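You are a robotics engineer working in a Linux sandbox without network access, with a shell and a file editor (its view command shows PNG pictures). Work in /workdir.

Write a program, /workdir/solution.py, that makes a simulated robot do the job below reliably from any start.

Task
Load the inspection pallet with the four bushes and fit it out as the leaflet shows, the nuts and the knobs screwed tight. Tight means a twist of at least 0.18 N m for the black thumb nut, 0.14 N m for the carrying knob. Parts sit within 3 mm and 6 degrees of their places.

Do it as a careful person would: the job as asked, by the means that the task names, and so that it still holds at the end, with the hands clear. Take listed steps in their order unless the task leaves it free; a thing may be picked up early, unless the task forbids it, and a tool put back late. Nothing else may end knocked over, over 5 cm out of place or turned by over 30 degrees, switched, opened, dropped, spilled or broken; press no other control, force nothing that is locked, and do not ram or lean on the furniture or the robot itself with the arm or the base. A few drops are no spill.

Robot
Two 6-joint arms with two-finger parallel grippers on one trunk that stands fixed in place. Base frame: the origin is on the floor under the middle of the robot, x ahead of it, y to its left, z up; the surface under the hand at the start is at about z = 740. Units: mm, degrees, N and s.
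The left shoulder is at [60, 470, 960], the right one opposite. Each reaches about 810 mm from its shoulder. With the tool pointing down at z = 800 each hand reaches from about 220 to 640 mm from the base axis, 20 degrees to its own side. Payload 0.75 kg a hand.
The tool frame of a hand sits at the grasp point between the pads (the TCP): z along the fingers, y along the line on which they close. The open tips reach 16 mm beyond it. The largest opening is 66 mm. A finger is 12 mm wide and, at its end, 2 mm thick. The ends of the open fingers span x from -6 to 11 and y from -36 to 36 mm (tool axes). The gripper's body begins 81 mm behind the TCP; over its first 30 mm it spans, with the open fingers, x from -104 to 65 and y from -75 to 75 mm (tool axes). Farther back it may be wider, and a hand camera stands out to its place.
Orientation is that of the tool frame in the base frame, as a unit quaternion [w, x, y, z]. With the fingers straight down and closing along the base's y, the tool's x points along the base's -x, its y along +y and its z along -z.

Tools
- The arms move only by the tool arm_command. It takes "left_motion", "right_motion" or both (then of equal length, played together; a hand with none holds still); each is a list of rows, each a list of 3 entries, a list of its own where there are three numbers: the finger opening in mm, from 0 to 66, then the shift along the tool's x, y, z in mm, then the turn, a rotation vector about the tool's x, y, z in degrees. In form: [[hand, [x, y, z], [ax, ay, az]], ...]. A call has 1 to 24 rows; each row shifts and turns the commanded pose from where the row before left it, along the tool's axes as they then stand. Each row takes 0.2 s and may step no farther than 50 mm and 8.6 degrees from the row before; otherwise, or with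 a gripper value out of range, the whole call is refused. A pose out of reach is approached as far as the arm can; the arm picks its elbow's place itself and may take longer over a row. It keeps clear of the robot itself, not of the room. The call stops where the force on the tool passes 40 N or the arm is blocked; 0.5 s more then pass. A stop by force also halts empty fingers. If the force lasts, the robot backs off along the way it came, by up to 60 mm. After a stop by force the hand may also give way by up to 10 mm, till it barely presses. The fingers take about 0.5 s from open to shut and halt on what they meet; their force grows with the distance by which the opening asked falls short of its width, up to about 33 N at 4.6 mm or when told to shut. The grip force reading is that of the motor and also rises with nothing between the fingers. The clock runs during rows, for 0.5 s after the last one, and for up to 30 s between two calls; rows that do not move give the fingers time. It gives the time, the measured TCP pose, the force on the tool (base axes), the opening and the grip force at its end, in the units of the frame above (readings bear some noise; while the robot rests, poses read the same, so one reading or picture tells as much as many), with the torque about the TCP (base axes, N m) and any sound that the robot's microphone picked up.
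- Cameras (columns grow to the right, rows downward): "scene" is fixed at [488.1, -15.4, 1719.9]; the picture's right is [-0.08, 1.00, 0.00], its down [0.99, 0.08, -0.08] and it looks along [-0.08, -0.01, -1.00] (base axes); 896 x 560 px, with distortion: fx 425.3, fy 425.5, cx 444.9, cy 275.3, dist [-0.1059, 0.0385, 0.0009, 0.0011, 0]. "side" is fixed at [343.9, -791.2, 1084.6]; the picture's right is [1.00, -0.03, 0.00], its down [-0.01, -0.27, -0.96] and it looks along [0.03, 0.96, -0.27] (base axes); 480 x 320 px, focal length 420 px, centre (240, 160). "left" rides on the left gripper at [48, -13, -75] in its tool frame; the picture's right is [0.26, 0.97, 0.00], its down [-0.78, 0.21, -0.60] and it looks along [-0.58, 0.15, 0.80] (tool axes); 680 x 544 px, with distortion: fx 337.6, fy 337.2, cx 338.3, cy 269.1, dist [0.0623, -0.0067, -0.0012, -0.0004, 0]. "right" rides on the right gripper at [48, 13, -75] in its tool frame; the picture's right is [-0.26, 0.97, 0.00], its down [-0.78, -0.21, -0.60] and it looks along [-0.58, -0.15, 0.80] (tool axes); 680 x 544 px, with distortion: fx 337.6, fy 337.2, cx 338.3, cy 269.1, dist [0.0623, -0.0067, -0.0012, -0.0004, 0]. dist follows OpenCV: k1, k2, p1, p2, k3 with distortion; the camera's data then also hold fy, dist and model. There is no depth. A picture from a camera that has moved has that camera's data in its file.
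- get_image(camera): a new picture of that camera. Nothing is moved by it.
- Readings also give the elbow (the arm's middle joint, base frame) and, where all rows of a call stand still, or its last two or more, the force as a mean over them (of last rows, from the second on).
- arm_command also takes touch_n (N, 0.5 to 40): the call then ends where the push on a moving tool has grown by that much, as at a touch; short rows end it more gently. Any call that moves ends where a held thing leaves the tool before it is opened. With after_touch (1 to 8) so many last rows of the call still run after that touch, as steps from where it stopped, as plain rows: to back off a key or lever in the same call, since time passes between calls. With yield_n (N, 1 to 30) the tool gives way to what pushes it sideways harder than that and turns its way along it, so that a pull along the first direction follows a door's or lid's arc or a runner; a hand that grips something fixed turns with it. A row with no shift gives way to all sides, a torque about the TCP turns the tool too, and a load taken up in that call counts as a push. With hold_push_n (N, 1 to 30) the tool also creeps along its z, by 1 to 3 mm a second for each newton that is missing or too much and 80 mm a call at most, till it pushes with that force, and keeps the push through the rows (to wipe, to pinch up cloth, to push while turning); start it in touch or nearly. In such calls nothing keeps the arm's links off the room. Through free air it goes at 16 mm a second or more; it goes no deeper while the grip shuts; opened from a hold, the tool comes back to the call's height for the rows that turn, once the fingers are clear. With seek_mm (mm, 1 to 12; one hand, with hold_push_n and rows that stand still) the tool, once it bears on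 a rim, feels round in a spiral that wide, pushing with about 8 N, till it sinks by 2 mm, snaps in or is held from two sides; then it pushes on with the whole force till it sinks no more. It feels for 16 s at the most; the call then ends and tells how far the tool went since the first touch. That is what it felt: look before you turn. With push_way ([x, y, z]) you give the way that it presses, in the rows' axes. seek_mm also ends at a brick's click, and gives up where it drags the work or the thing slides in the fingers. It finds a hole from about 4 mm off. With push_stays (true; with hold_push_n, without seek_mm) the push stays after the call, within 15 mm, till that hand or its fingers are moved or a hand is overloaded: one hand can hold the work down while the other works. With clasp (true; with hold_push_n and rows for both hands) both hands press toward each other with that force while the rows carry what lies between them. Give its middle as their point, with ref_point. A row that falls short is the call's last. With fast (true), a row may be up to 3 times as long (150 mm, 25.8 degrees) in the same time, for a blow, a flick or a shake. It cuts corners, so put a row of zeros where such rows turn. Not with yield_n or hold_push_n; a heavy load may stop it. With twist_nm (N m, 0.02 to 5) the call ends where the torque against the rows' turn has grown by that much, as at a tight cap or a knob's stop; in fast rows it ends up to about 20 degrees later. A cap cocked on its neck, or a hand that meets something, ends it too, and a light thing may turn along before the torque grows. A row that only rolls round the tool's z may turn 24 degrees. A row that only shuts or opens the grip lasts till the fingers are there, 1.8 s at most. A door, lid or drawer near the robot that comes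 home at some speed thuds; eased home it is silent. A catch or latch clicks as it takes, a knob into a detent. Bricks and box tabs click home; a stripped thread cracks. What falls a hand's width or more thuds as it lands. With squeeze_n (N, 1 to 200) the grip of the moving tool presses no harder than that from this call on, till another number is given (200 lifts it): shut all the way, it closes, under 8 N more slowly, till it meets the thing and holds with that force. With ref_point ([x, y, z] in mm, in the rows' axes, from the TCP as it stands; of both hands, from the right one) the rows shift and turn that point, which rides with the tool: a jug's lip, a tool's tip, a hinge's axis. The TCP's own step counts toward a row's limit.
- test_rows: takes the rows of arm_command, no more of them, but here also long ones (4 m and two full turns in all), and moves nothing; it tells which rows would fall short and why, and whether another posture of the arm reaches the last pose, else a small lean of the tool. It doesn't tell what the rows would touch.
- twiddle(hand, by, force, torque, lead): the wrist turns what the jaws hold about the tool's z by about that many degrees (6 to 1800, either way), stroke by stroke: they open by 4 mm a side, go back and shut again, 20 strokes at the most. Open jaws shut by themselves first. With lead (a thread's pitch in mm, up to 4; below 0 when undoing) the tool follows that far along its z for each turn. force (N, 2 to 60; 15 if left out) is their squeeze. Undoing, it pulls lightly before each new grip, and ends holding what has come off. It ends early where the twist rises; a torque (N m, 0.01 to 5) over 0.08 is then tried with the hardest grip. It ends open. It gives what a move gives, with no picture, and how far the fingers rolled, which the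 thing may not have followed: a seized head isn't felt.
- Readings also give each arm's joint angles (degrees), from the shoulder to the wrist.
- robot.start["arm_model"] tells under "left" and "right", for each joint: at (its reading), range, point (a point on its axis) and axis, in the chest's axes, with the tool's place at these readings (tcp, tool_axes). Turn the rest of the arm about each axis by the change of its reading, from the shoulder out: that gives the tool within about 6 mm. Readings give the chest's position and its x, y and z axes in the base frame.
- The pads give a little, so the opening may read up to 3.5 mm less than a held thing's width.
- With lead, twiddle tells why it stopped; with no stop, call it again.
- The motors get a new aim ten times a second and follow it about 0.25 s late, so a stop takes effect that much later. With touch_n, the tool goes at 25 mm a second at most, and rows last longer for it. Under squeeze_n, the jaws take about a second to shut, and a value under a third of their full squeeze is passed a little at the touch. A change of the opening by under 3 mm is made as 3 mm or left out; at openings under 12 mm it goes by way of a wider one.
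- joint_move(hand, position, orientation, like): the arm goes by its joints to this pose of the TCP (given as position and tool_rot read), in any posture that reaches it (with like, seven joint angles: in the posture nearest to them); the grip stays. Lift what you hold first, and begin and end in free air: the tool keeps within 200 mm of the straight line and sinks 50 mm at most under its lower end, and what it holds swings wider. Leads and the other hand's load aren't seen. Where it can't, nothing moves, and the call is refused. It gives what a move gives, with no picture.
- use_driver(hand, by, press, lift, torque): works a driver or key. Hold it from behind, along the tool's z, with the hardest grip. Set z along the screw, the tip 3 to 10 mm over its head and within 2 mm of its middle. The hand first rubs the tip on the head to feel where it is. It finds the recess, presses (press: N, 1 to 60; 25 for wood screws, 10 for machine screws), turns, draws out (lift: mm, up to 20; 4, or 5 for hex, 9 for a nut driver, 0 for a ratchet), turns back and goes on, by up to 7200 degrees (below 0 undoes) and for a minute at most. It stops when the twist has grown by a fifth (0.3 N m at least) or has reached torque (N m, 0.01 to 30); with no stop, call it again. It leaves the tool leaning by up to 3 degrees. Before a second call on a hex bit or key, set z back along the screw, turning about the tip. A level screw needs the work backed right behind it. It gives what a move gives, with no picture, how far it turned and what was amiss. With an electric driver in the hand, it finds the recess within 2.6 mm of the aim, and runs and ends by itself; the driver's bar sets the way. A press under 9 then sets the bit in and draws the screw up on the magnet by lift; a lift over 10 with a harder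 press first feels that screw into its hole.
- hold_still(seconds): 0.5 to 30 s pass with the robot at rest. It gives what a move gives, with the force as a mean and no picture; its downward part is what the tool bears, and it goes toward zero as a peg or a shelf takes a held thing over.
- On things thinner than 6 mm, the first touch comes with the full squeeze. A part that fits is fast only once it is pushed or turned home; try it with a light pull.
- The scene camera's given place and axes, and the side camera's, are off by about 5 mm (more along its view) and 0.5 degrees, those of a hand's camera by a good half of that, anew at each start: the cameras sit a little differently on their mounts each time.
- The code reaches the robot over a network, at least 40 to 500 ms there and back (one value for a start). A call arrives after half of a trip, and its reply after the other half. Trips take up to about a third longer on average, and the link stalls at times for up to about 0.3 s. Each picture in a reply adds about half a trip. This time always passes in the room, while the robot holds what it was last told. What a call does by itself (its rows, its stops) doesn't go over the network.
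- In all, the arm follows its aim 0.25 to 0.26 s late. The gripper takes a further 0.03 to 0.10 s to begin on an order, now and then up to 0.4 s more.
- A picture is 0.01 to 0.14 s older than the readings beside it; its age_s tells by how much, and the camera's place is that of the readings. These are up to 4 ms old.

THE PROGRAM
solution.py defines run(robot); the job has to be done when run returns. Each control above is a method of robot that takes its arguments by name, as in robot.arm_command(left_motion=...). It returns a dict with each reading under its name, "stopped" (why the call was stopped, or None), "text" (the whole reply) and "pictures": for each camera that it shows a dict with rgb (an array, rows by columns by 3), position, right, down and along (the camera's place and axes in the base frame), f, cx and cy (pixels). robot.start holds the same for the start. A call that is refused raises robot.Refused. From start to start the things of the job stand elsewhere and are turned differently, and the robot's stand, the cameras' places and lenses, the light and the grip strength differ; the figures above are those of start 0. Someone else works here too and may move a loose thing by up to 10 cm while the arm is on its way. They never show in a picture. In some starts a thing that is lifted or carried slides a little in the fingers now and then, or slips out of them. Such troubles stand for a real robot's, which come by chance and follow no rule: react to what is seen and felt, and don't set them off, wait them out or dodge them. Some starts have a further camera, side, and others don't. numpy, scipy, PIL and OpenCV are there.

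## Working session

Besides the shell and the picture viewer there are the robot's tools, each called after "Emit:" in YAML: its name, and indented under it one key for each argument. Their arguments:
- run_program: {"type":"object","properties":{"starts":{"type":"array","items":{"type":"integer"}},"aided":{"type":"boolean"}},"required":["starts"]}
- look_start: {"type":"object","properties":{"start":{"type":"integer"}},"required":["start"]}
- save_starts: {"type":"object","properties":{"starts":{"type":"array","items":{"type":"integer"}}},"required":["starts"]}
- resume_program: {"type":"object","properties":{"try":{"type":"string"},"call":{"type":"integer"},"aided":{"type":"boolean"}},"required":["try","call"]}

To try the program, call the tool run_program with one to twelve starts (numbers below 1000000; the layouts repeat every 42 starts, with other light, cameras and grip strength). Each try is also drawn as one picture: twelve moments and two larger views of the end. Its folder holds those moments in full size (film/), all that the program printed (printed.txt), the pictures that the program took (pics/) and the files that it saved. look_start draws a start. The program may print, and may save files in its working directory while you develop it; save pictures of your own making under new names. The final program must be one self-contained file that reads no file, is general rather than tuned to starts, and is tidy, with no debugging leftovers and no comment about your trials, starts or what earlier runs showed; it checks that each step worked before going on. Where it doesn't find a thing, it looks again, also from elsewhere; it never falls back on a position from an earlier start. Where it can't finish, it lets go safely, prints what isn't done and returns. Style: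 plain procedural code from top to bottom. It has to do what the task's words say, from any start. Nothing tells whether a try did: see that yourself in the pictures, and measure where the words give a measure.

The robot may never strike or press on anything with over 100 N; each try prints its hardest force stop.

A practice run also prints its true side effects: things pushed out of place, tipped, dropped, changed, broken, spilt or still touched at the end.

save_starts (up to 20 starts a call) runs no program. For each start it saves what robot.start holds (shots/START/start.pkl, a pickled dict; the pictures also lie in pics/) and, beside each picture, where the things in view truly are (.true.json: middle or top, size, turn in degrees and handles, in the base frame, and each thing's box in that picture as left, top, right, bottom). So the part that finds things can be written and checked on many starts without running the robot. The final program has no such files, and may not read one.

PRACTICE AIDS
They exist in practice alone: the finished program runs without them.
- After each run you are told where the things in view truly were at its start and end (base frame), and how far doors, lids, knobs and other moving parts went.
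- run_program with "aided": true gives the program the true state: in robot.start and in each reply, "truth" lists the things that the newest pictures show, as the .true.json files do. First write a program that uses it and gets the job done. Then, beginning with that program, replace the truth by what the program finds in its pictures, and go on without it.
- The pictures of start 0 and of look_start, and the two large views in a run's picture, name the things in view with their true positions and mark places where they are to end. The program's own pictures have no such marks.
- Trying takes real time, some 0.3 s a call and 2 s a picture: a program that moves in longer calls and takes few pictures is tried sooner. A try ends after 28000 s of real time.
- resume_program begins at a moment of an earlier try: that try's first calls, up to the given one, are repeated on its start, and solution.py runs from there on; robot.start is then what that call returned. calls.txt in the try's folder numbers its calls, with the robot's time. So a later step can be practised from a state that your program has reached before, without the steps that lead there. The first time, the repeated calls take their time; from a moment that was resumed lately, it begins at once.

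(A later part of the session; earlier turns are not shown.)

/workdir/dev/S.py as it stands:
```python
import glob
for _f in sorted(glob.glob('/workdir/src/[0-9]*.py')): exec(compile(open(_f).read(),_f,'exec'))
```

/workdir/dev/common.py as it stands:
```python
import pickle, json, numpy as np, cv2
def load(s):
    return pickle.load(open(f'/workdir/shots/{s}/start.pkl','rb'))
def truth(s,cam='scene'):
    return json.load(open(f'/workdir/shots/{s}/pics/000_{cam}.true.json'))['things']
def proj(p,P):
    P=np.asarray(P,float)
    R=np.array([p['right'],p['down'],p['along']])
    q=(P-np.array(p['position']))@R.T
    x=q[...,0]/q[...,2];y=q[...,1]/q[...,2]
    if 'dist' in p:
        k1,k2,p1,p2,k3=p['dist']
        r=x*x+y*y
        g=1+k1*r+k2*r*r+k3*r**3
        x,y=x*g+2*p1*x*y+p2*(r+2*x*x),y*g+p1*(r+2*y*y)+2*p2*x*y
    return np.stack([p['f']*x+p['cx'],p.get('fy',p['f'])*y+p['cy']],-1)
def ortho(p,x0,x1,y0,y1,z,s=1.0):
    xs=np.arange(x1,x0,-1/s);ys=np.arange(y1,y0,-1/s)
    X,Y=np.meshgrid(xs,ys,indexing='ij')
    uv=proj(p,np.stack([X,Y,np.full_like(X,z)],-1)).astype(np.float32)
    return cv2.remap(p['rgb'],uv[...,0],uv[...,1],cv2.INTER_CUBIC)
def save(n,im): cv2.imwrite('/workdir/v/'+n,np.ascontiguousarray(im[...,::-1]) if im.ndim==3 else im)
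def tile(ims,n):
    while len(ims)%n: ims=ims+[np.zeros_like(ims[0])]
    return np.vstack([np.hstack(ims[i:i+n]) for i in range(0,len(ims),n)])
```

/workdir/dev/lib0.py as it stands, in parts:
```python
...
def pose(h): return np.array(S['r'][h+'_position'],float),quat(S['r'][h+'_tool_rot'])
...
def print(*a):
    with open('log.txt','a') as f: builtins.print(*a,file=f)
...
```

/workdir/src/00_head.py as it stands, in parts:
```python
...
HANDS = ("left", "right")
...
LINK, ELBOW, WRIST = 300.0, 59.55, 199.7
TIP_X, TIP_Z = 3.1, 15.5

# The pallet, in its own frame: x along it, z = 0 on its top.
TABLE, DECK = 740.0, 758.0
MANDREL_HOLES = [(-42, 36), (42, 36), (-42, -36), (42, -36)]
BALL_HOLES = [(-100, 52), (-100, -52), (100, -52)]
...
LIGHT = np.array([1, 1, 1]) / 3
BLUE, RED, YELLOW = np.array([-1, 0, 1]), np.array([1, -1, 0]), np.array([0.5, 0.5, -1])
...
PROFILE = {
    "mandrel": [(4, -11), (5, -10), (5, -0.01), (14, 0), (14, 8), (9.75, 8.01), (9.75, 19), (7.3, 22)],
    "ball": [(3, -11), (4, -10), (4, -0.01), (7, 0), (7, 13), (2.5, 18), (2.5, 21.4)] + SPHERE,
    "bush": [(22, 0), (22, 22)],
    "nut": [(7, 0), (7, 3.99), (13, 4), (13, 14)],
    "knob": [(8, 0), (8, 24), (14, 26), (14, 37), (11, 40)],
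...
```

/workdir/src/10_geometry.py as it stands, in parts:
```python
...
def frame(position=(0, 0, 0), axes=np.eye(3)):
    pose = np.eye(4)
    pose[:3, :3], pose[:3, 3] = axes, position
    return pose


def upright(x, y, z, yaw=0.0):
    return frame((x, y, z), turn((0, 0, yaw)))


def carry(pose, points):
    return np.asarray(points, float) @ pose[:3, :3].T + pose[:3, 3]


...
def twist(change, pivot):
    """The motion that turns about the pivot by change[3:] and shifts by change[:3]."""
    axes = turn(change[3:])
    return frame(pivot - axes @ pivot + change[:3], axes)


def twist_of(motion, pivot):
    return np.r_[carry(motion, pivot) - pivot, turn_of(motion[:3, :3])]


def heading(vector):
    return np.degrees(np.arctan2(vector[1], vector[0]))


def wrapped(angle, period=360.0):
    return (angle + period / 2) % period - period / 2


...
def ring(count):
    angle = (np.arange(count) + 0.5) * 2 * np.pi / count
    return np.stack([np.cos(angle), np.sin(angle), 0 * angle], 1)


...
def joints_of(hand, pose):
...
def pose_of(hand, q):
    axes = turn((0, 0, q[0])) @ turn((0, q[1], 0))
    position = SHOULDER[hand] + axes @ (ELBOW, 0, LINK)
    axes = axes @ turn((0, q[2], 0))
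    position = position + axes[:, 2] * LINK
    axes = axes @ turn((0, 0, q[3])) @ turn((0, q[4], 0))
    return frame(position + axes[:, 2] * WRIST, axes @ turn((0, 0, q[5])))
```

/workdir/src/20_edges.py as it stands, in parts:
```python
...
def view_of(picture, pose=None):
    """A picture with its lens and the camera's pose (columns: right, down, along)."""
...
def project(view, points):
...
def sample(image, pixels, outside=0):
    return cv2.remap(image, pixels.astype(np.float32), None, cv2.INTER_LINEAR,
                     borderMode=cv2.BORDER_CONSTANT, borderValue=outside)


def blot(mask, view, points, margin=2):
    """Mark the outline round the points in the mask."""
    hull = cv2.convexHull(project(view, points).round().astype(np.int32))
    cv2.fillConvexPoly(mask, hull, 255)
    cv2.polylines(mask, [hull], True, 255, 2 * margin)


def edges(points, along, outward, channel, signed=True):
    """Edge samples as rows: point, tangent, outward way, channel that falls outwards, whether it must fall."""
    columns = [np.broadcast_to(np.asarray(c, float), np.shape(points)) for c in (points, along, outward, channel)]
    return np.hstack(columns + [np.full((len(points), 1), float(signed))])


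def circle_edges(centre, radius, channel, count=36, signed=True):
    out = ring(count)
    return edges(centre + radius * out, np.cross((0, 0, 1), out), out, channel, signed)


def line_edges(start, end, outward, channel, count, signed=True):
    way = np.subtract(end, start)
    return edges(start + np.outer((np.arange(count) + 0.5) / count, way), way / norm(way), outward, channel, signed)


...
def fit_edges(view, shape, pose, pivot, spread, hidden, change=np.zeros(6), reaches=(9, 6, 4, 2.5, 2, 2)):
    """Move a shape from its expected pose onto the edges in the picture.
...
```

View /workdir/v/m.png

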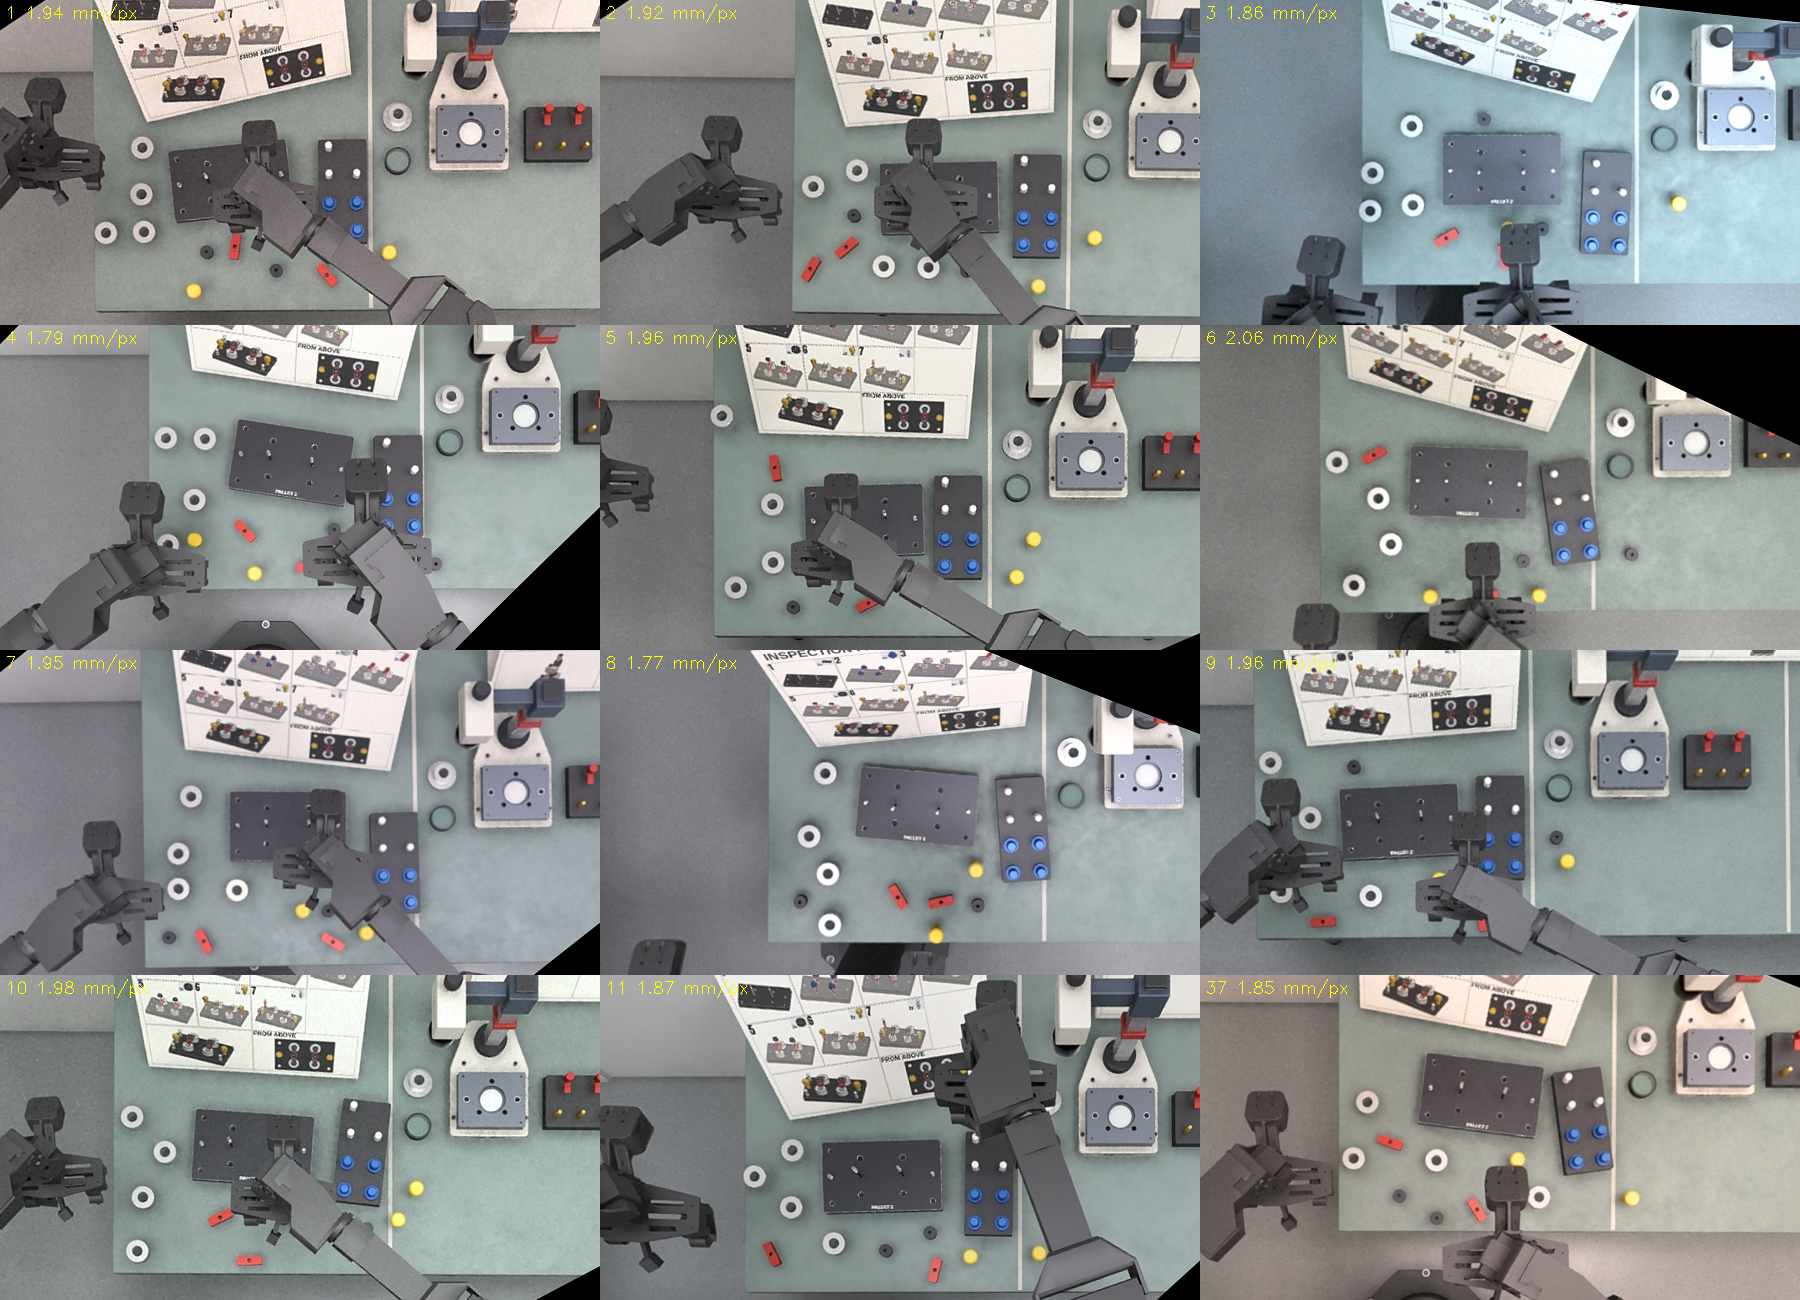

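```bash
cd /workdir; cat >> src/20_edges.py <<'E'


def best_fit(view, shape, pose, pivot, spread, hidden, tries, enough, reaches=(9, 6, 4, 2.5, 2, 2)):
    """The best of several fits begun at scattered poses; ends early once enough of the samples lie on edges."""
    begins = np.random.default_rng(0).multivariate_normal(np.zeros(6), spread, tries)
    begins *= np.linspace(0, 1.2, tries)[:, None] ** 0.5
    best = None
    for count, begin in enumerate(begins):
        fit = fit_edges(view, shape, pose, pivot, spread, hidden, begin, reaches)
        if best is None or fit["merit"] > best["merit"]:
            best = fit
        if best["share"] >= enough and count >= tries // 5:
            break
    return best


def finger_edges(opening):
    """The outline of the two fingers, in the tool frame."""
    lines = []
    for side in (1, -1):
        def corner(x, y, z):
            return np.array([x, side * (opening / 2 + y), z])
        lines += [line_edges(corner(-19.8, 5.04, -34.5), corner(-2.84, 0.28, 12.7), (-1, -side, 0), -LIGHT, 24),
                  line_edges(corner(-0.8, 0, TIP_Z), corner(7, 0, TIP_Z), (0, 0, 1), -LIGHT, 10),
                  line_edges(corner(8.4, 2.75, 13.7), corner(14.4, 15.9, -16.4), (1, side, 0), -LIGHT, 24)]
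    return np.vstack(lines)


def finger_points(opening, side):
    """Points all over the edges of one finger, in the tool frame."""
    heights = np.arange(TIP_Z, -66, -3.0)
    back, front, inner, outer = (np.interp(-heights, -FINGER[:, 0], column) for column in FINGER[:, 1:].T)
    return np.vstack([np.stack([x, side * (opening / 2 + y), heights], 1)
                      for x in (back, (back + front) / 2, front) for y in (inner, (inner + outer) / 2, outer)])


def part_points(kind):
    """Points all round a part, in its own frame."""
    if kind == "clamp":
        return np.array([(x, y, z) for x in range(-25, 26, 5) for y in (-9, 0, 9) for z in (0, 10)], float)
    return np.vstack([radius * ring(16) + (0, 0, height) for radius, height in PROFILE[kind]])


def pallet_edges(_eye):
    """The rim of the pallet's top and of its holes."""
    lines = [circle_edges((x, y, 0), radius, LIGHT, 24)
             for holes, radius in ((MANDREL_HOLES, 6.5), (BALL_HOLES, 5.45)) for x, y in holes]
    for sign in (1, -1):
        lines.append(line_edges((-113, 69.1 * sign, 0), (113, 69.1 * sign, 0), (0, sign, 0), -LIGHT, 70))
        lines.append(line_edges((117.1 * sign, -65, 0), (117.1 * sign, 65, 0), (sign, 0, 0), -LIGHT, 42))
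    return np.vstack(lines)
E
python3 - <<'E'
import re
p='/workdir/src/00_head.py';s=open(p).read()
s=s.replace("TIP_X, TIP_Z = 3.1, 15.5\n","""TIP_X, TIP_Z = 3.1, 15.5
# Sections through a finger: z, least x, greatest x, inner and outer y beyond half the opening.
FINGER = np.array([(TIP_Z, -1.9, 8, 0, 2), (-30, -18.3, 17.2, 4.6, 22), (-40, -22, 26, 5.6, 30), (-66, -24, 30, 8, 40)])
""")
s=s.replace("(9.75, 19), (7.3, 22)","(9.75, 17.5), (7.3, 22)")
open(p,'w').write(s)
E
cat > dev/t_fing.py <<'E'
import S,json,sys,pickle,glob,time
from S import *
from common import save,tile,load
np.set_printoptions(suppress=True,linewidth=200,precision=2)
def P(f):
    p=json.load(open(f[:-4]+'.json'));p['rgb']=cv2.imread(f)[...,::-1].copy();return p
def rp(d,h):
    q=d[h+'_tool_rot'];return frame(d[h+'_position'],Rotation.from_quat(np.roll(q,-1)).as_matrix())
def nominal(s,h):
    d=load(s);return inv(rp(d,h))@view_of(d['pictures'][h])['pose']
def cal(pics,M):
    sp=np.diag([3,3,3,.3,.3,.3])**2;out=[]
    for k,(p,o) in enumerate(pics):
        v=view_of(p,M);v['rgb']=np.minimum(v['rgb'],110)
        r=best_fit(v,lambda e:finger_edges(o),np.eye(4),M[:3,3],sp,v['hidden'],30 if k==0 else 3,0.8,(16,10,6,4,2.5,2,2) if k==0 else (4,2.5,2,2))
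        M=inv(r['pose'])@M;sp=r['spread'];out.append((r['change'],r['share']))
    return M,out
if __name__=='__main__':
  ims=[]
  for s in(6,11,27):
    for h in('right','left'):
        fs=sorted(glob.glob(f'../runs/006_start{s}/pics/*{h}.png'))
        L=pickle.load(open(f'../runs/006_start{s}/log.pkl','rb'));ops=[66]+[L[i-1][2][h+'_opening'] for i,l in enumerate(L) if l==('pic',h)]
        t=time.time();M,out=cal([(P(fs[i]),ops[i]) for i in (0,3,4)],nominal(s,h));print(s,h,*[f'{c} {sh:.2f}' for c,sh in out],round(time.time()-t,2))
        if s==6:
          for i in(1,3,4):
            p=P(fs[i]);v=view_of(p,M)
            for sd in(1,-1):blot(v['hidden'],v,finger_points(ops[i],sd),3)
            im=(255*(p['rgb']/255.)**.6).astype(np.uint8);im[cv2.Canny(v['hidden'],50,100)>0]=(255,0,0);ims.append(im[::-1,::-1])
  save('m.png',cv2.resize(tile(ims,3),None,fx=.8,fy=.8,interpolation=cv2.INTER_AREA))
  for s in range(0,40,3):
    d=load(s);print(s,*[f'{c} {sh:.2f}' for h in HANDS for c,sh in cal([(d['pictures'][h],66)],nominal(s,h))[1]])
E
cd dev; python3 t_fing.py
```

```text
6 right [ 4.99  0.54 -1.69  0.02  0.01 -0.25] 0.97 [-0.01 -0.07 -0.1  -0.02  0.03 -0.03] 0.91 [-0.01  0.   -0.03  0.01  0.01 -0.01] 0.79 0.13
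6 left [-0.46  0.14  3.7   0.25  0.08  0.16] 0.97 [ 0.07 -0.04  0.03 -0.02 -0.06 -0.01] 0.84 [ 0.04  0.02 -0.01  0.01 -0.03  0.01] 0.75 0.11
11 right [ 2.6   2.49 -0.05  0.14  0.08 -0.15] 0.94 [-0.03 -0.05 -0.13 -0.01  0.03 -0.02] 0.95 [ 0.01 -0.09 -0.05 -0.04 -0.   -0.03] 0.89 0.1
11 left [-0.96  0.62  4.02  0.05 -0.26  0.28] 0.99 [ 0.05 -0.1   0.02 -0.05 -0.05 -0.02] 0.71 [ 0.01  0.01 -0.03 -0.01 -0.01  0.01] 0.54 0.12
27 right [ 0.47 -2.59  1.07 -0.25 -0.19 -0.04] 0.99 [-0.01  0.05 -0.02  0.03  0.    0.02] 0.84 [ 0.   -0.03 -0.02 -0.01  0.01 -0.01] 0.74 0.11
27 left [-0.62 -1.97  1.28  0.27 -0.22  0.31] 0.97 [ 0.04  0.12 -0.11  0.06 -0.02  0.03] 0.86 [ 0.    0.03 -0.06  0.01 -0.    0.01] 0.59 0.11
0 [ 1.84  1.45  0.48  0.09 -0.05 -0.08] 0.99 [ 1.21 -0.48  0.49 -0.1   0.07 -0.06] 0.93
3 [-0.76 -0.59  0.81  0.02  0.04  0.24] 0.93 [ 0.93  1.34 -0.53 -0.03  0.21 -0.16] 0.99
6 [-0.46  0.14  3.7   0.25  0.08  0.16] 0.97 [ 4.99  0.54 -1.69  0.02  0.01 -0.25] 0.97
9 [-0.25 -1.51  2.59  0.23  0.03 -0.1 ] 0.99 [ 0.3   0.43  1.83 -0.21 -0.19 -0.07] 0.95
12 [ 1.82 -2.15 -3.28  0.17 -0.3   0.22] 0.98 [ 3.48 -2.24 -2.42 -0.08  0.2  -0.17] 0.97
15 [-2.81 -0.8   2.44  0.41 -0.21 -0.03] 0.95 [ 1.36  0.25  3.03  0.07  0.07 -0.2 ] 0.96
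18 [-3.12  1.87  3.96  0.23 -0.08  0.11] 0.99 [ 2.36  0.35 -5.34  0.11 -0.1  -0.18] 0.98
21 [-1.36  1.38 -1.23 -0.08 -0.38  0.53] 0.98 [-3.48  2.14  1.26 -0.1   0.11 -0.08] 0.88
24 [-0.45 -3.21 -1.53  0.13 -0.1   0.13] 0.98 [-0.69 -0.56 -6.17  0.1  -0.07 -0.11] 0.92
27 [-0.62 -1.97  1.28  0.27 -0.22  0.31] 0.97 [ 0.47 -2.59  1.07 -0.25 -0.19 -0.04] 0.99
30 [-0.72 -2.3   1.56  0.05 -0.01  0.14] 0.99 [-1.95  0.77  1.36  0.23  0.15 -0.25] 0.96
33 [-0.56 -1.46  0.85  0.1   0.03  0.15] 1.00 [ 0.35 -0.4  -1.37  0.12  0.07 -0.16] 0.99
36 [ 1.12 -1.64 -0.33  0.29 -0.43  0.16] 0.98 [-1.04 -1.78  1.37 -0.21  0.04  0.97] 0.80
39 [-0.07 -2.45  0.25  0.17 -0.01 -0.01] 0.96 [ 1.41 -0.19 -1.56 -0.15 -0.16 -0.24] 0.94
```

View /workdir/v/m.png

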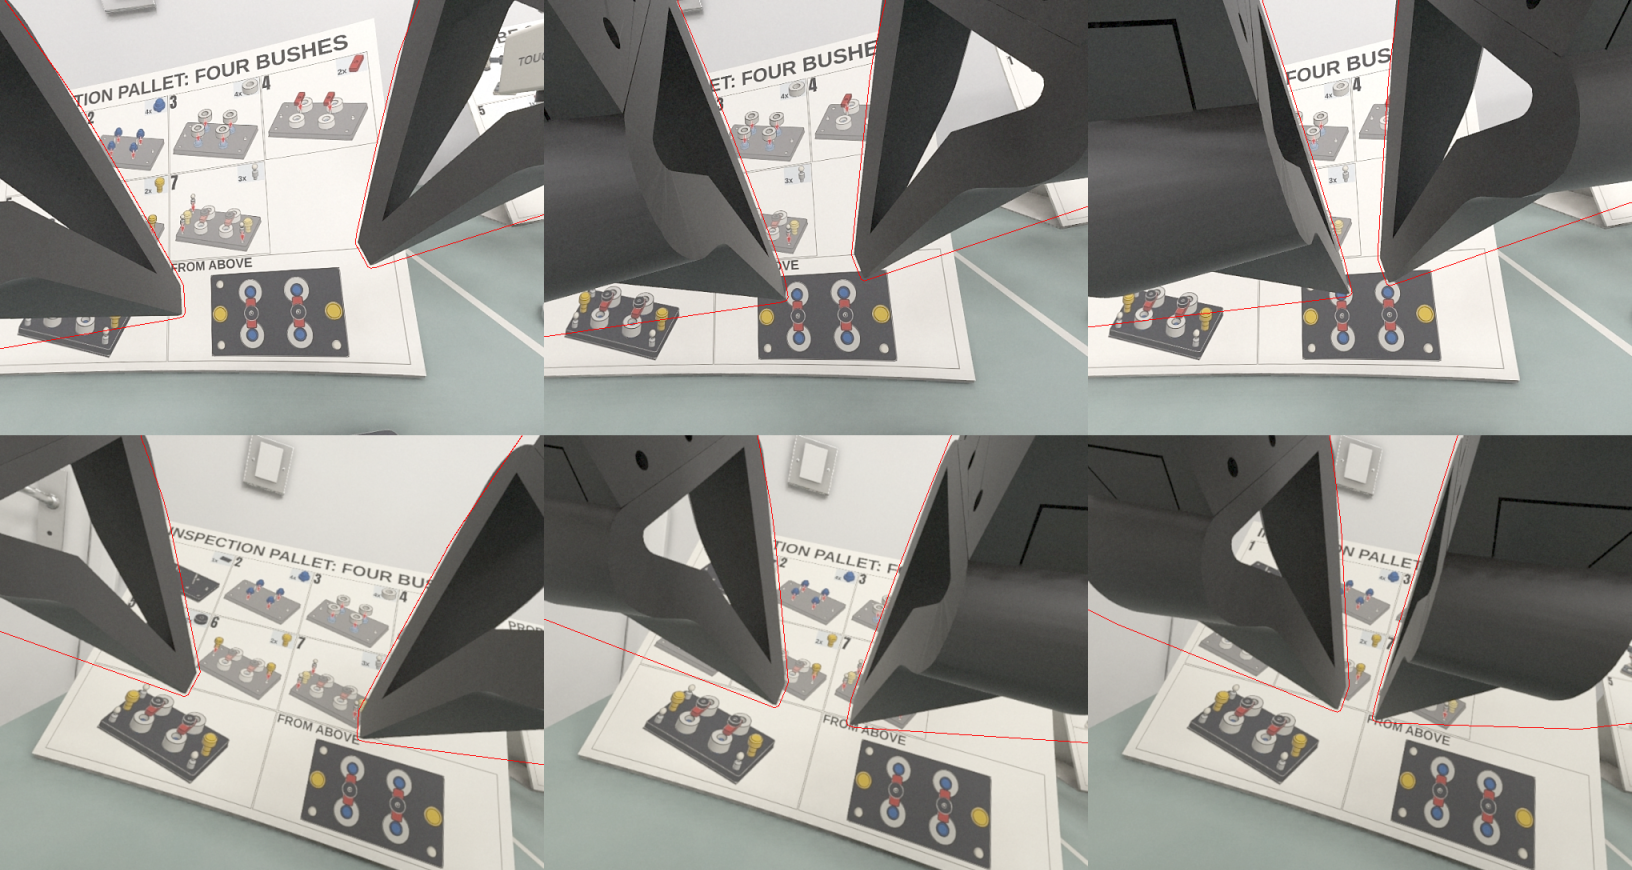

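```bash
cd /workdir/dev; rm -f obs.pkl; cat > t_pal.py <<'E'
from t_fing import *
from scipy.optimize import least_squares
ims=[];ALL=[]
for s,c,yaw in [(25,[459,-15,758],-90),(17,[468,-31,758],-86),(1,[480,-9,758],-84)]:
  T=upright(*c,yaw);obs=[]
  for h in('right','left'):
    d=load(s);M0=nominal(s,h);M,_=cal([(d['pictures'][h],66)],M0);E=np.zeros(6)
    fs=sorted(glob.glob(f'../runs/005_start{s}/pics/*{h}.png'))
    for k,f in enumerate(fs):
        p=P(f);tool=view_of(p)['pose']@inv(M0);q=joints_of(h,tool);v=view_of(p,pose_of(h,q+E)@M)
        for sd in(1,-1):
            fp=finger_points(66,sd);blot(v['hidden'],v,fp[fp[:,2]>-31],3);blot(v['hidden'],v,fp[fp[:,2]<-28],3)
        piv=T[:3,3];H=np.stack([twist_of(pose_of(h,q+E)@inv(pose_of(h,q+E+.01*e)),piv)/.01 for e in np.eye(6)],1)
        first=not any(o[0]==h for o in obs)
        sp=H@H.T*(1.5 if first else .4)**2+np.diag([3,3,1,.2,.2,.5])**2
        t=time.time();r=best_fit(v,pallet_edges,T,piv,sp,v['hidden'],60 if first else 20,.85)
        ok=r['share']>.75 and r['hits']>110
        if ok:
            true=inv(r['pose']@inv(T))@v['pose']@inv(M);E=joints_of(h,true)-q;obs.append((h,q,true,f));print(s,f[-13:-4],q.round(0),E,r['hits'],round(r['share'],2),round(time.time()-t,2))
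            v['pose']=true@M;ALL.append((f,inv(T)@v['pose']))
  def res(z):
    D=upright(*z[12:15],0)@twist(np.r_[0,0,0,0,0,z[15]],T[:3,3])
    return np.concatenate([twist_of(D@t@inv(pose_of(h,q+z[6*(h=='left'):][:6])),t[:3,3])*[1,1,1,3,3,3] for h,q,t,f in obs]+[z[:12]/3,z[12:]/[2,2,10,1]])
  r=least_squares(res,np.zeros(16),loss='cauchy');print('fit',r.x);e=r.fun[:-16].reshape(-1,6)/[1,1,1,3,3,3];print('median',np.median(abs(e),0),'max',abs(e).max(0))
pickle.dump(ALL,open('palviews.pkl','wb'))
E
python3 t_pal.py | awk 'NR<45 || /fit|median/'
```

```text
25 007_right [44. 47. 47.  0. 87. -0.] [-0.82 -1.33  3.07  2.62 -2.33 -2.14] 267 0.8 0.69
25 009_right [ 44.  47.  46.   1.  87. -40.] [-0.74 -1.14  2.71  2.51 -2.29 -2.03] 307 0.94 0.05
25 012_right [45. 48. 46.  0. 86. 40.] [-0.75 -1.14  2.63  2.6  -2.21 -2.25] 204 0.78 0.2
25 021_right [49. 59. 38.  0. 61.  0.] [-0.7  -1.71  4.02  2.42 -2.58 -2.02] 124 0.98 0.04
25 025_right [ 42.  45.  66.   0.  71. -60.] [-0.73 -0.55  1.73  2.5  -1.97 -2.  ] 326 0.84 0.26
25 /072_left [-47.  53.  35.  -0.  89.  -0.] [ 0.36  0.8  -0.66 -0.09  1.69  0.35] 272 0.81 0.67
25 /075_left [-47.  54.  36.   2.  89. -41.] [ 0.37  1.16 -1.43  0.01  1.91  0.73] 196 0.84 0.2
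fit [-0.44  0.18 -0.24  2.53 -0.57 -1.71  0.78 -0.34  0.98 -0.03  1.09  0.9   1.01  5.09  2.69  0.02]
median [0.33 0.36 0.21 0.05 0.09 0.05] max [0.69 2.02 0.62 0.42 0.16 0.18]
17 000_right [55. 29. 55. -0. 97. 54.] [ 1.73 -0.14  1.29 -2.44 -2.26 -0.22] 311 0.79 0.71
17 007_right [43. 45. 50.  0. 85.  0.] [ 1.14 -0.54  1.91 -2.17 -2.4  -0.83] 282 0.84 0.23
17 010_right [ 43.  46.  48.   0.  86. -40.] [ 1.11 -0.41  1.65 -2.15 -2.28 -0.88] 291 0.86 0.06
17 012_right [43. 46. 48.  0. 86. 40.] [ 1.22 -0.54  1.9  -2.19 -2.42 -0.72] 229 0.91 0.05
17 021_right [48. 58. 38.  0. 63.  0.] [ 1.   -0.63  2.29 -2.37 -2.81 -0.95] 124 0.98 0.04
17 026_right [ 39.  44.  67.   0.  70. -60.] [ 1.14  0.04  0.85 -2.07 -1.9  -0.71] 330 0.84 0.24
17 /067_left [-47.  52.  38.   0.  82.   0.] [-0.11 -1.49  3.47 -0.23 -2.92 -1.78] 270 0.86 0.14
17 /069_left [-49.  53.  36.   7.  84. -42.] [-0.13 -1.31  2.95 -0.13 -2.66 -1.94] 189 0.98 0.05
17 /078_left [-44.  54.  48.   0.  79.  -0.] [-0.04  0.98 -1.31 -0.34 -0.77 -0.98] 219 0.77 0.2
17 /081_left [-44.  54.  47.   0.  80. -60.] [-0.16  1.29 -1.89 -0.05 -0.36 -1.2 ] 118 0.85 0.16
fit [ 0.97 -0.69 -0.42 -2.13  0.03 -1.73 -0.17  0.37 -2.77 -0.15  1.45 -2.    1.24 -0.63 13.64  0.67]
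median [0.48 0.63 0.14 0.03 0.04 0.12] max [2.3  4.03 0.95 0.24 0.31 0.49]
1 007_right [44. 53. 35.  0. 90.  0.] [ 0.72  2.21 -3.28 -2.42  2.68 -1.23] 275 0.83 0.65
1 010_right [ 43.  54.  37.   2.  89. -40.] [ 0.72  1.95 -2.73 -2.5   2.4  -1.29] 283 0.82 0.22
1 012_right [44. 53. 37. -2. 88. 41.] [ 0.67  2.43 -3.69 -2.4   2.9  -1.36] 200 0.87 0.05
1 021_right [48. 60. 36. -0. 56.  0.] [ 0.72  2.19 -3.2  -2.46  2.49 -1.27] 120 0.96 0.04
1 026_right [ 41.  50.  57.   0.  75. -60.] [ 0.8   2.01 -2.82 -2.47  2.47 -0.87] 328 0.84 0.23
1 037_right [ 49.  21. 119.   0.  39.  -0.] [ 0.94  1.55 -1.58 -2.48  1.67 -0.61] 262 0.85 0.2
1 039_right [ 49.  14. 142.  95.   0. -94.] [  0.93   1.96  -1.57 -93.14   1.14  89.33] 339 0.86 0.11
1 /073_left [-45.  51.  39.   0.  83.  -0.] [ 1.2   0.05  0.64 -1.8   0.46  3.23] 265 0.82 0.61
1 /076_left [-46.  53.  36.   5.  86. -41.] [ 1.18 -0.1   0.88 -1.81  0.34  3.13] 166 0.85 0.18
fit [ 0.65  0.84 -0.9  -2.39  1.6  -1.33  0.89  0.11  0.15 -1.76  0.86  2.74 -1.62 -2.31  1.79  0.13]
median [0.3  0.19 0.13 0.08 0.03 0.12] max [0.66 7.04 4.13 2.21 0.07 0.23]
```

```bash
cd /workdir/dev; cat > a.py <<'E'
from S import *
from common import *
for s in range(40):
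    T=truth(s);p=T[0];Pp=upright(*p['centre'],p['yaw'])
    d=lambda h,xy:int(norm((carry(Pp,(*xy,0))-SHOULDER[h])[:2]))
    print(s,[int(v) for v in p['centre'][:2]],int(p['yaw']),'M',max(d('right',m) for m in MANDREL_HOLES),'B',[(d('right',m),d('left',m)) for m in BALL_HOLES[:2]],'N',[min(d(h,m) for h in HANDS) for m in LONG_STUDS],'K',[min(d(h,m) for h in HANDS) for m in SHORT_STUDS])
E
python3 a.py | tr -d '[](),'; grep -n "" ../runs/006_start6/log.txt | sed -n 14,52p | sed 's/.*dq/dq/; s/ F .*//' | paste - - 
```

```text
0 487 -18 98 M 676 B 520 710 610 760 N 596 613 K 564 567
1 480 -9 -84 M 678 B 730 593 660 525 N 603 596 K 558 562
2 452 -228 -88 M 513 B 558 741 478 687 N 482 441 K 517 420
3 509 -165 -90 M 596 B 644 732 567 666 N 567 520 K 604 493
4 578 -122 -99 M 679 B 731 770 662 684 N 653 596 K 695 560
5 452 -86 -88 M 603 B 655 632 587 568 N 577 521 K 599 486
6 538 -84 -92 M 669 B 720 701 649 623 N 642 587 K 661 554
7 506 -127 -91 M 617 B 667 705 594 634 N 589 537 K 629 506
8 551 -184 -95 M 622 B 670 785 594 709 N 593 545 K 631 517
9 501 27 -88 M 719 B 773 596 709 517 N 594 634 K 555 596
10 522 -62 -94 M 671 B 724 679 659 598 N 646 587 K 637 549
11 453 -113 -89 M 585 B 637 654 568 590 N 559 504 K 601 471
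12 469 -27 -84 M 657 B 709 597 639 531 N 609 576 K 562 542
13 496 -84 -86 M 636 B 686 659 612 593 N 608 557 K 624 527
14 462 78 -84 M 734 B 789 528 726 451 N 529 594 K 488 609
15 505 -129 -88 M 614 B 662 700 587 634 N 585 537 K 623 509
16 539 -117 -81 M 646 B 690 703 605 645 N 615 576 K 647 556
17 468 -31 -86 M 654 B 706 602 638 534 N 612 571 K 567 535
18 480 -126 -93 M 597 B 649 690 582 618 N 572 515 K 614 481
19 509 35 -90 M 731 B 785 602 723 519 N 596 644 K 560 604
20 517 -63 -86 M 666 B 715 660 641 591 N 638 587 K 624 556
21 459 -65 -90 M 623 B 677 626 612 556 N 599 539 K 590 502
22 519 -64 -95 M 668 B 721 680 658 598 N 643 583 K 638 544
23 474 -130 -88 M 589 B 639 679 566 616 N 562 511 K 601 481
24 477 -51 -91 M 646 B 699 632 636 557 N 622 561 K 593 523
25 459 -15 -90 M 660 B 715 592 654 518 N 596 574 K 554 534
26 459 -65 -90 M 623 B 677 626 612 556 N 599 539 K 590 502
27 534 32 -85 M 745 B 796 615 726 537 N 614 663 K 575 628
28 501 -178 -84 M 580 B 624 726 540 671 N 549 510 K 581 490
29 484 -183 -87 M 564 B 611 724 531 665 N 534 491 K 570 468
30 505 -118 -89 M 621 B 671 694 597 626 N 593 542 K 633 512
31 496 -60 -82 M 652 B 700 635 623 573 N 623 575 K 603 546
32 473 -63 -83 M 634 B 683 622 609 561 N 606 555 K 590 524
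33 472 -72 -84 M 627 B 677 629 603 568 N 599 547 K 597 517
34 459 -15 -90 M 660 B 715 592 654 518 N 596 574 K 554 534
35 459 -215 -90 M 526 B 573 738 496 680 N 497 452 K 534 428
36 478 -182 -88 M 560 B 607 721 529 661 N 531 486 K 567 461
37 594 -117 -97 M 694 B 745 775 674 690 N 668 613 K 709 580
38 453 -65 -93 M 619 B 674 627 614 553 N 596 533 K 589 493
39 526 11 -77 M 722 B 769 605 689 541 N 619 647 K 572 621
dq [-0.22 -0.18  0.42  0.36 -0.38 -0.19]	dq [-0.02 -0.42  0.26  0.34 -0.31 -0.17]
dq [ 0.15 -0.06 -0.37  0.26  0.47 -0.04]	dq [ 0.21  0.08 -0.64  0.22  0.49 -0.  ]
dq [ 0.12  0.11 -0.74  0.22  0.57 -0.  ]	dq [ 0.1   0.14 -0.77  0.22  0.56 -0.16]
dq [ 0.21  0.11 -0.75  0.22  0.58 -0.07]	dq [ 0.07  0.07 -0.68  0.19  0.43  0.06]
dq [ 0.02  0.05 -0.79  0.35  0.69 -0.02]	dq [ 0.02  0.86 -0.86  0.46  0.67  0.07]
dq [ 0.02  1.6  -0.87  0.46  0.68  0.07]	dq [ 0.03  1.57 -0.63  0.44  0.4  -0.03]
dq [ 0.05  1.68 -0.48  0.37  0.3   0.  ]	dq [ 0.08  0.18 -0.67  0.26  0.53  0.17]
dq [ 0.02  0.07 -0.09  0.35 -0.03 -0.03]	dq [ 0.04  0.19 -0.25  0.28  0.55  0.12]
dq [0.07 0.14 0.07 0.21 0.45 0.05]	dq [0.05 0.17 0.14 0.22 0.37 0.03]
dq [ 0.05  0.2  -0.14  0.2   0.53  0.05]	dq [ 0.    0.09 -0.81  0.34  0.25 -0.04]
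dq [ 0.01  0.18 -0.91  0.12  0.48 -0.08]	dq [ 0.02  0.13 -0.6   0.69  0.39 -0.18]
dq [ 0.04  0.18 -0.62  0.56  0.27 -0.15]	dq [ 0.04  0.14 -0.41  0.5   0.23 -0.01]
dq [ 0.01  0.27 -0.68  0.69  0.54 -0.11]	dq [-0.01  0.23 -0.57  0.15  0.41 -0.12]
dq [ 0.02  0.17 -0.43  0.38 -0.06 -0.13]	dq [ 0.03  0.29 -0.6   0.27  0.79 -0.1 ]
dq [-0.02  0.23 -0.52  0.41  0.41 -0.18]	dq [-0.01  0.2  -0.47  0.38  0.67 -0.18]
dq [-0.03  0.23 -0.66  0.44  0.62 -0.21]	dq [-0.02  0.32 -0.61  0.45 -0.21 -0.2 ]
dq [-0.05  0.27 -0.47  0.37  0.2  -0.43]	dq [-0.05  0.32 -0.49  0.33  0.42 -0.01]
dq [-0.04  0.39 -0.54  0.44  0.38  0.04]	dq [-0.07  0.44 -0.64  0.47  0.54  0.27]
dq [-0.05  0.31 -0.32  0.44  0.24  0.47]	dq [-0.02  0.35 -0.68  0.36  0.7  -0.54]
dq [-0.03  0.41 -0.8   0.36  0.76 -0.54]	
```

```bash
cd /workdir; cat > src/30_bench.py <<'E'


# ---------------------------------------------------------------- finding things on the bench

CELL, PLAN_Z = 2.0, 755.0
GRID = np.stack(np.meshgrid(np.arange(160, 960, CELL), np.arange(-800, 600, CELL), [PLAN_Z], indexing="ij"), -1)[:, :, 0]


def cells_of(points):
    """Column and row of points in the plan of the bench."""
    return (np.asarray(points, float)[..., 1::-1] - GRID[0, 0, 1::-1]) / CELL


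def disc(radius):
    return cv2.getStructuringElement(cv2.MORPH_ELLIPSE, (2 * int(round(radius / CELL)) + 1,) * 2)


def morph(mask, operation, radius):
    return cv2.morphologyEx(mask.astype(np.uint8), operation, disc(radius)) > 0


def at_height(view, cell, height):
    """The point at this height that the plan shows in the cell."""
    eye = view["pose"][:3, 3]
    point = GRID[0, 0] + (CELL * cell[1], CELL * cell[0], 0)
    return eye + (point - eye) * (height - eye[2]) / (PLAN_Z - eye[2])


def colour_plan(view):
    """The bench from above, sorted into masks by colour; colours are judged against the green bench top."""
    pixels = project(view, GRID)
    seen = sample(view["hidden"], pixels, 255) == 0
    level = np.log(sample(view["rgb"], pixels) + 8)
    green = cv2.blur(level @ np.float32([-0.5, 1, -0.5]), (5, 5))
    bench = seen & (np.abs(green - np.percentile(green[seen], 88)) < 0.03)
    for _ in range(5):
        sums = cv2.resize(np.dstack([level, np.ones_like(green)]) * bench[..., None], None, fx=0.25, fy=0.25,
                          interpolation=cv2.INTER_AREA)
        sums = cv2.GaussianBlur(sums, (0, 0), 3) + 0.02 * cv2.GaussianBlur(sums, (0, 0), 12) + 1e-4 * sums.mean((0, 1))
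        excess = level - cv2.resize(sums[..., :3] / (sums[..., 3:] + 1e-12), green.shape[::-1])
        soft = cv2.blur(excess, (3, 3))
        bench = seen & (np.abs(soft.mean(2)) < 0.16) & (np.abs(soft @ (-0.5, 1, -0.5)) < 0.035) & (np.ptp(soft, 2) < 0.12)
    red = seen & (excess @ RED > 0.6)
    blue = seen & (excess @ BLUE > 0.45)
    yellow = seen & (excess @ YELLOW > 0.4) & ~morph(red, cv2.MORPH_DILATE, 4)
    plain = seen & ~red & ~blue & ~yellow
    return {"bench": bench, "seen": seen, "shade": excess[..., 1] * seen, "clamp": red, "mandrel": blue, "knob": yellow,
            "white": plain & ((excess[..., 0] + excess[..., 2]) / 2 > 0.22), "dark": plain & (excess[..., 1] < -0.25)}


def outline_mask(contour):
    return cv2.fillPoly(np.zeros(GRID.shape[:2], np.uint8), [np.round(contour).astype(np.int32)], 1) > 0


def contours_of(mask):
    return cv2.findContours(mask.astype(np.uint8), cv2.RETR_EXTERNAL, cv2.CHAIN_APPROX_NONE)[0]


def slab_mask(pose, size, margin=0.0):
    return outline_mask(cells_of(carry(pose, (np.r_[size, 0] / 2 + margin) * np.sign(ring(4)))))


def find_slab(view, plan, size, taken):
    """The pose of a dark plate of this size that has bench top round it, and how well it matches (0 to 1)."""
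    inside = cv2.blur((plan["dark"] & ~taken).astype(np.float32) - plan["bench"], (3, 3))
    outside = cv2.blur(plan["bench"].astype(np.float32), (3, 3))
    box = (np.array(size) / CELL).astype(int) | 1
    best = (-1.0, None)
    for angle in np.arange(-90, 90, 1.5):
        warp = cv2.getRotationMatrix2D(np.array(inside.shape[::-1]) / 2, angle, 1) + [(0, 0, 0), (0, 0, 150)]
        within, around = (cv2.warpAffine(image, warp, (700, 700)) for image in (inside, outside))
        band = (cv2.boxFilter(around, -1, box + 10, normalize=False)
                - cv2.boxFilter(around, -1, box, normalize=False)) / ((box + 10).prod() - box.prod())
        _, score, _, cell = cv2.minMaxLoc(0.65 * cv2.blur(within, box) + 0.35 * band)
        if score > best[0]:
            middle = at_height(view, cv2.invertAffineTransform(warp) @ (*cell, 1), (TABLE + DECK) / 2)
            best = score, upright(middle[0], middle[1], DECK, -90 - angle)
    return best[1], best[0]


def find_boards(plan):
    """The outlines of large white things, such as the leaflet."""
    white = morph(morph(plan["white"], cv2.MORPH_CLOSE, 2), cv2.MORPH_OPEN, 8)
    return [cv2.convexHull(c)[:, 0] for c in contours_of(white) if cv2.contourArea(c) * CELL ** 2 > 9000]


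def find_parts(view, plan, barred):
    """Blobs that have the colour and size of a part, each with its kind and pose."""
    found = []
    for kind, (colour, least, most, widest, height) in LOOKS.items():
        mask = plan[colour] & ~barred
        if colour in ("white", "dark"):
            filled = cv2.drawContours(np.zeros(mask.shape, np.uint8),
                                      [c for c in contours_of(mask) if len(c) < 400], -1, 1, -1) > 0
            mask = morph(mask | filled, cv2.MORPH_OPEN, 4 if kind == "ball" else 8)
        for contour in contours_of(mask):
            moments = cv2.moments(contour)
            area = (moments["m00"] + len(contour) / 2) * CELL ** 2
            sides = (np.sort(cv2.minAreaRect(contour)[1]) + 1) * CELL
            if not least < area < most or sides[0] > widest or sides[1] > 70:
                continue
            cell = np.array([moments["m10"], moments["m01"]]) / moments["m00"]
            yaw = 90 - np.degrees(0.5 * np.arctan2(2 * moments["mu11"], moments["mu20"] - moments["mu02"]))
            around = (cell + ring(24)[:, :2] * (sides[1] / 2 + 7) / CELL)[None]
            ground = {name: sample(plan[name].astype(np.float32), around).mean() for name in ("bench", "dark")}
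            found.append({"kind": kind, "pose": upright(*at_height(view, cell, height), yaw), "ground": ground,
                          "sides": sides, "area": area})
    return found
E
cat >> src/00_head.py <<'E'

# A part from above: colour, least and greatest area, greatest width, height of the middle of what shows.
LOOKS = {
    "mandrel": ("mandrel", 300, 1200, 38, 769),
    "bush": ("white", 1000, 2900, 70, 761),
    "clamp": ("clamp", 350, 1500, 30, 748),
    "nut": ("dark", 300, 1000, 34, 749),
    "knob": ("knob", 350, 1400, 38, 770),
    "ball": ("white", 70, 400, 20, 785),
}
E
cat > dev/t_scene.py <<'E'
from t_fing import *
from common import truth
ims=[]
for s in map(int,sys.argv[1:]):
    p=load(s)['pictures']['scene'];v=view_of(p);t=time.time();pl=colour_plan(v);T=truth(s)
    pal,sc=find_slab(v,pl,(236,140),np.zeros(GRID.shape[:2],bool));rack,s2=find_slab(v,pl,(200,92),slab_mask(pal,(236,140)))
    B=find_boards(pl);bar=np.any([outline_mask(b) for b in B],0);F=find_parts(v,pl,bar)
    im=sample(v['rgb'],project(v,GRID)).astype(np.uint8);im[pl['bench']]=im[pl['bench']]*[.6,1,.6]
    for b in B:cv2.polylines(im,[b],True,(255,0,255))
    for q,z in((pal,(236,140)),(rack,(200,92))):im[cv2.Canny(slab_mask(q,z).astype(np.uint8)*255,9,99)>0]=(255,255,0)
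    im=np.ascontiguousarray(im[::-1,::-1])
    for f in F:
        c=(np.array(im.shape[1::-1])-1-cells_of(f['pose'][:3,3])).astype(int);cv2.putText(im,f['kind'][:2]+'%d'%f['sides'][0],tuple((c+[8,4]).tolist()),0,.42,(255,40,40),1)
    cv2.putText(im,str(s),(65,68),0,0.6,(255,255,0),2);ims.append(im[50:,60:660])
    print(s,(pal[:2,3]-T[0]['centre'][:2]).round(),round(wrapped(heading(pal[:,0])-T[0]['yaw'],180),1),round(sc,2),round(s2,2),round(time.time()-t,2))
save('m.png',tile(ims,3))
E
cd dev; python3 t_scene.py 0 3 4 6 8 11 37 12 13 14 15 16
```

```text
0 [-2.  1.] -0.5 0.77 0.64 1.34
3 [ 6. 13.] 0.0 0.7 0.66 1.46
4 [-3. -8.] 0.0 0.87 0.73 1.61
6 [1. 1.] -1.0 0.81 0.65 1.49
8 [-7.  1.] 0.5 0.71 0.74 1.37
11 [-7. -1.] 0.5 0.88 0.81 1.35
37 [16. 10.] -0.5 0.84 0.82 1.37
12 [-169.  408.] 13.5 0.64 0.68 1.31
13 [4. 8.] -1.0 0.75 0.63 1.31
14 [ 0. -2.] 0.0 0.75 0.65 1.3
15 [ 6. -4.] -0.5 0.84 0.75 1.33
16 [7. 1.] 0.0 0.86 0.7 1.31
```

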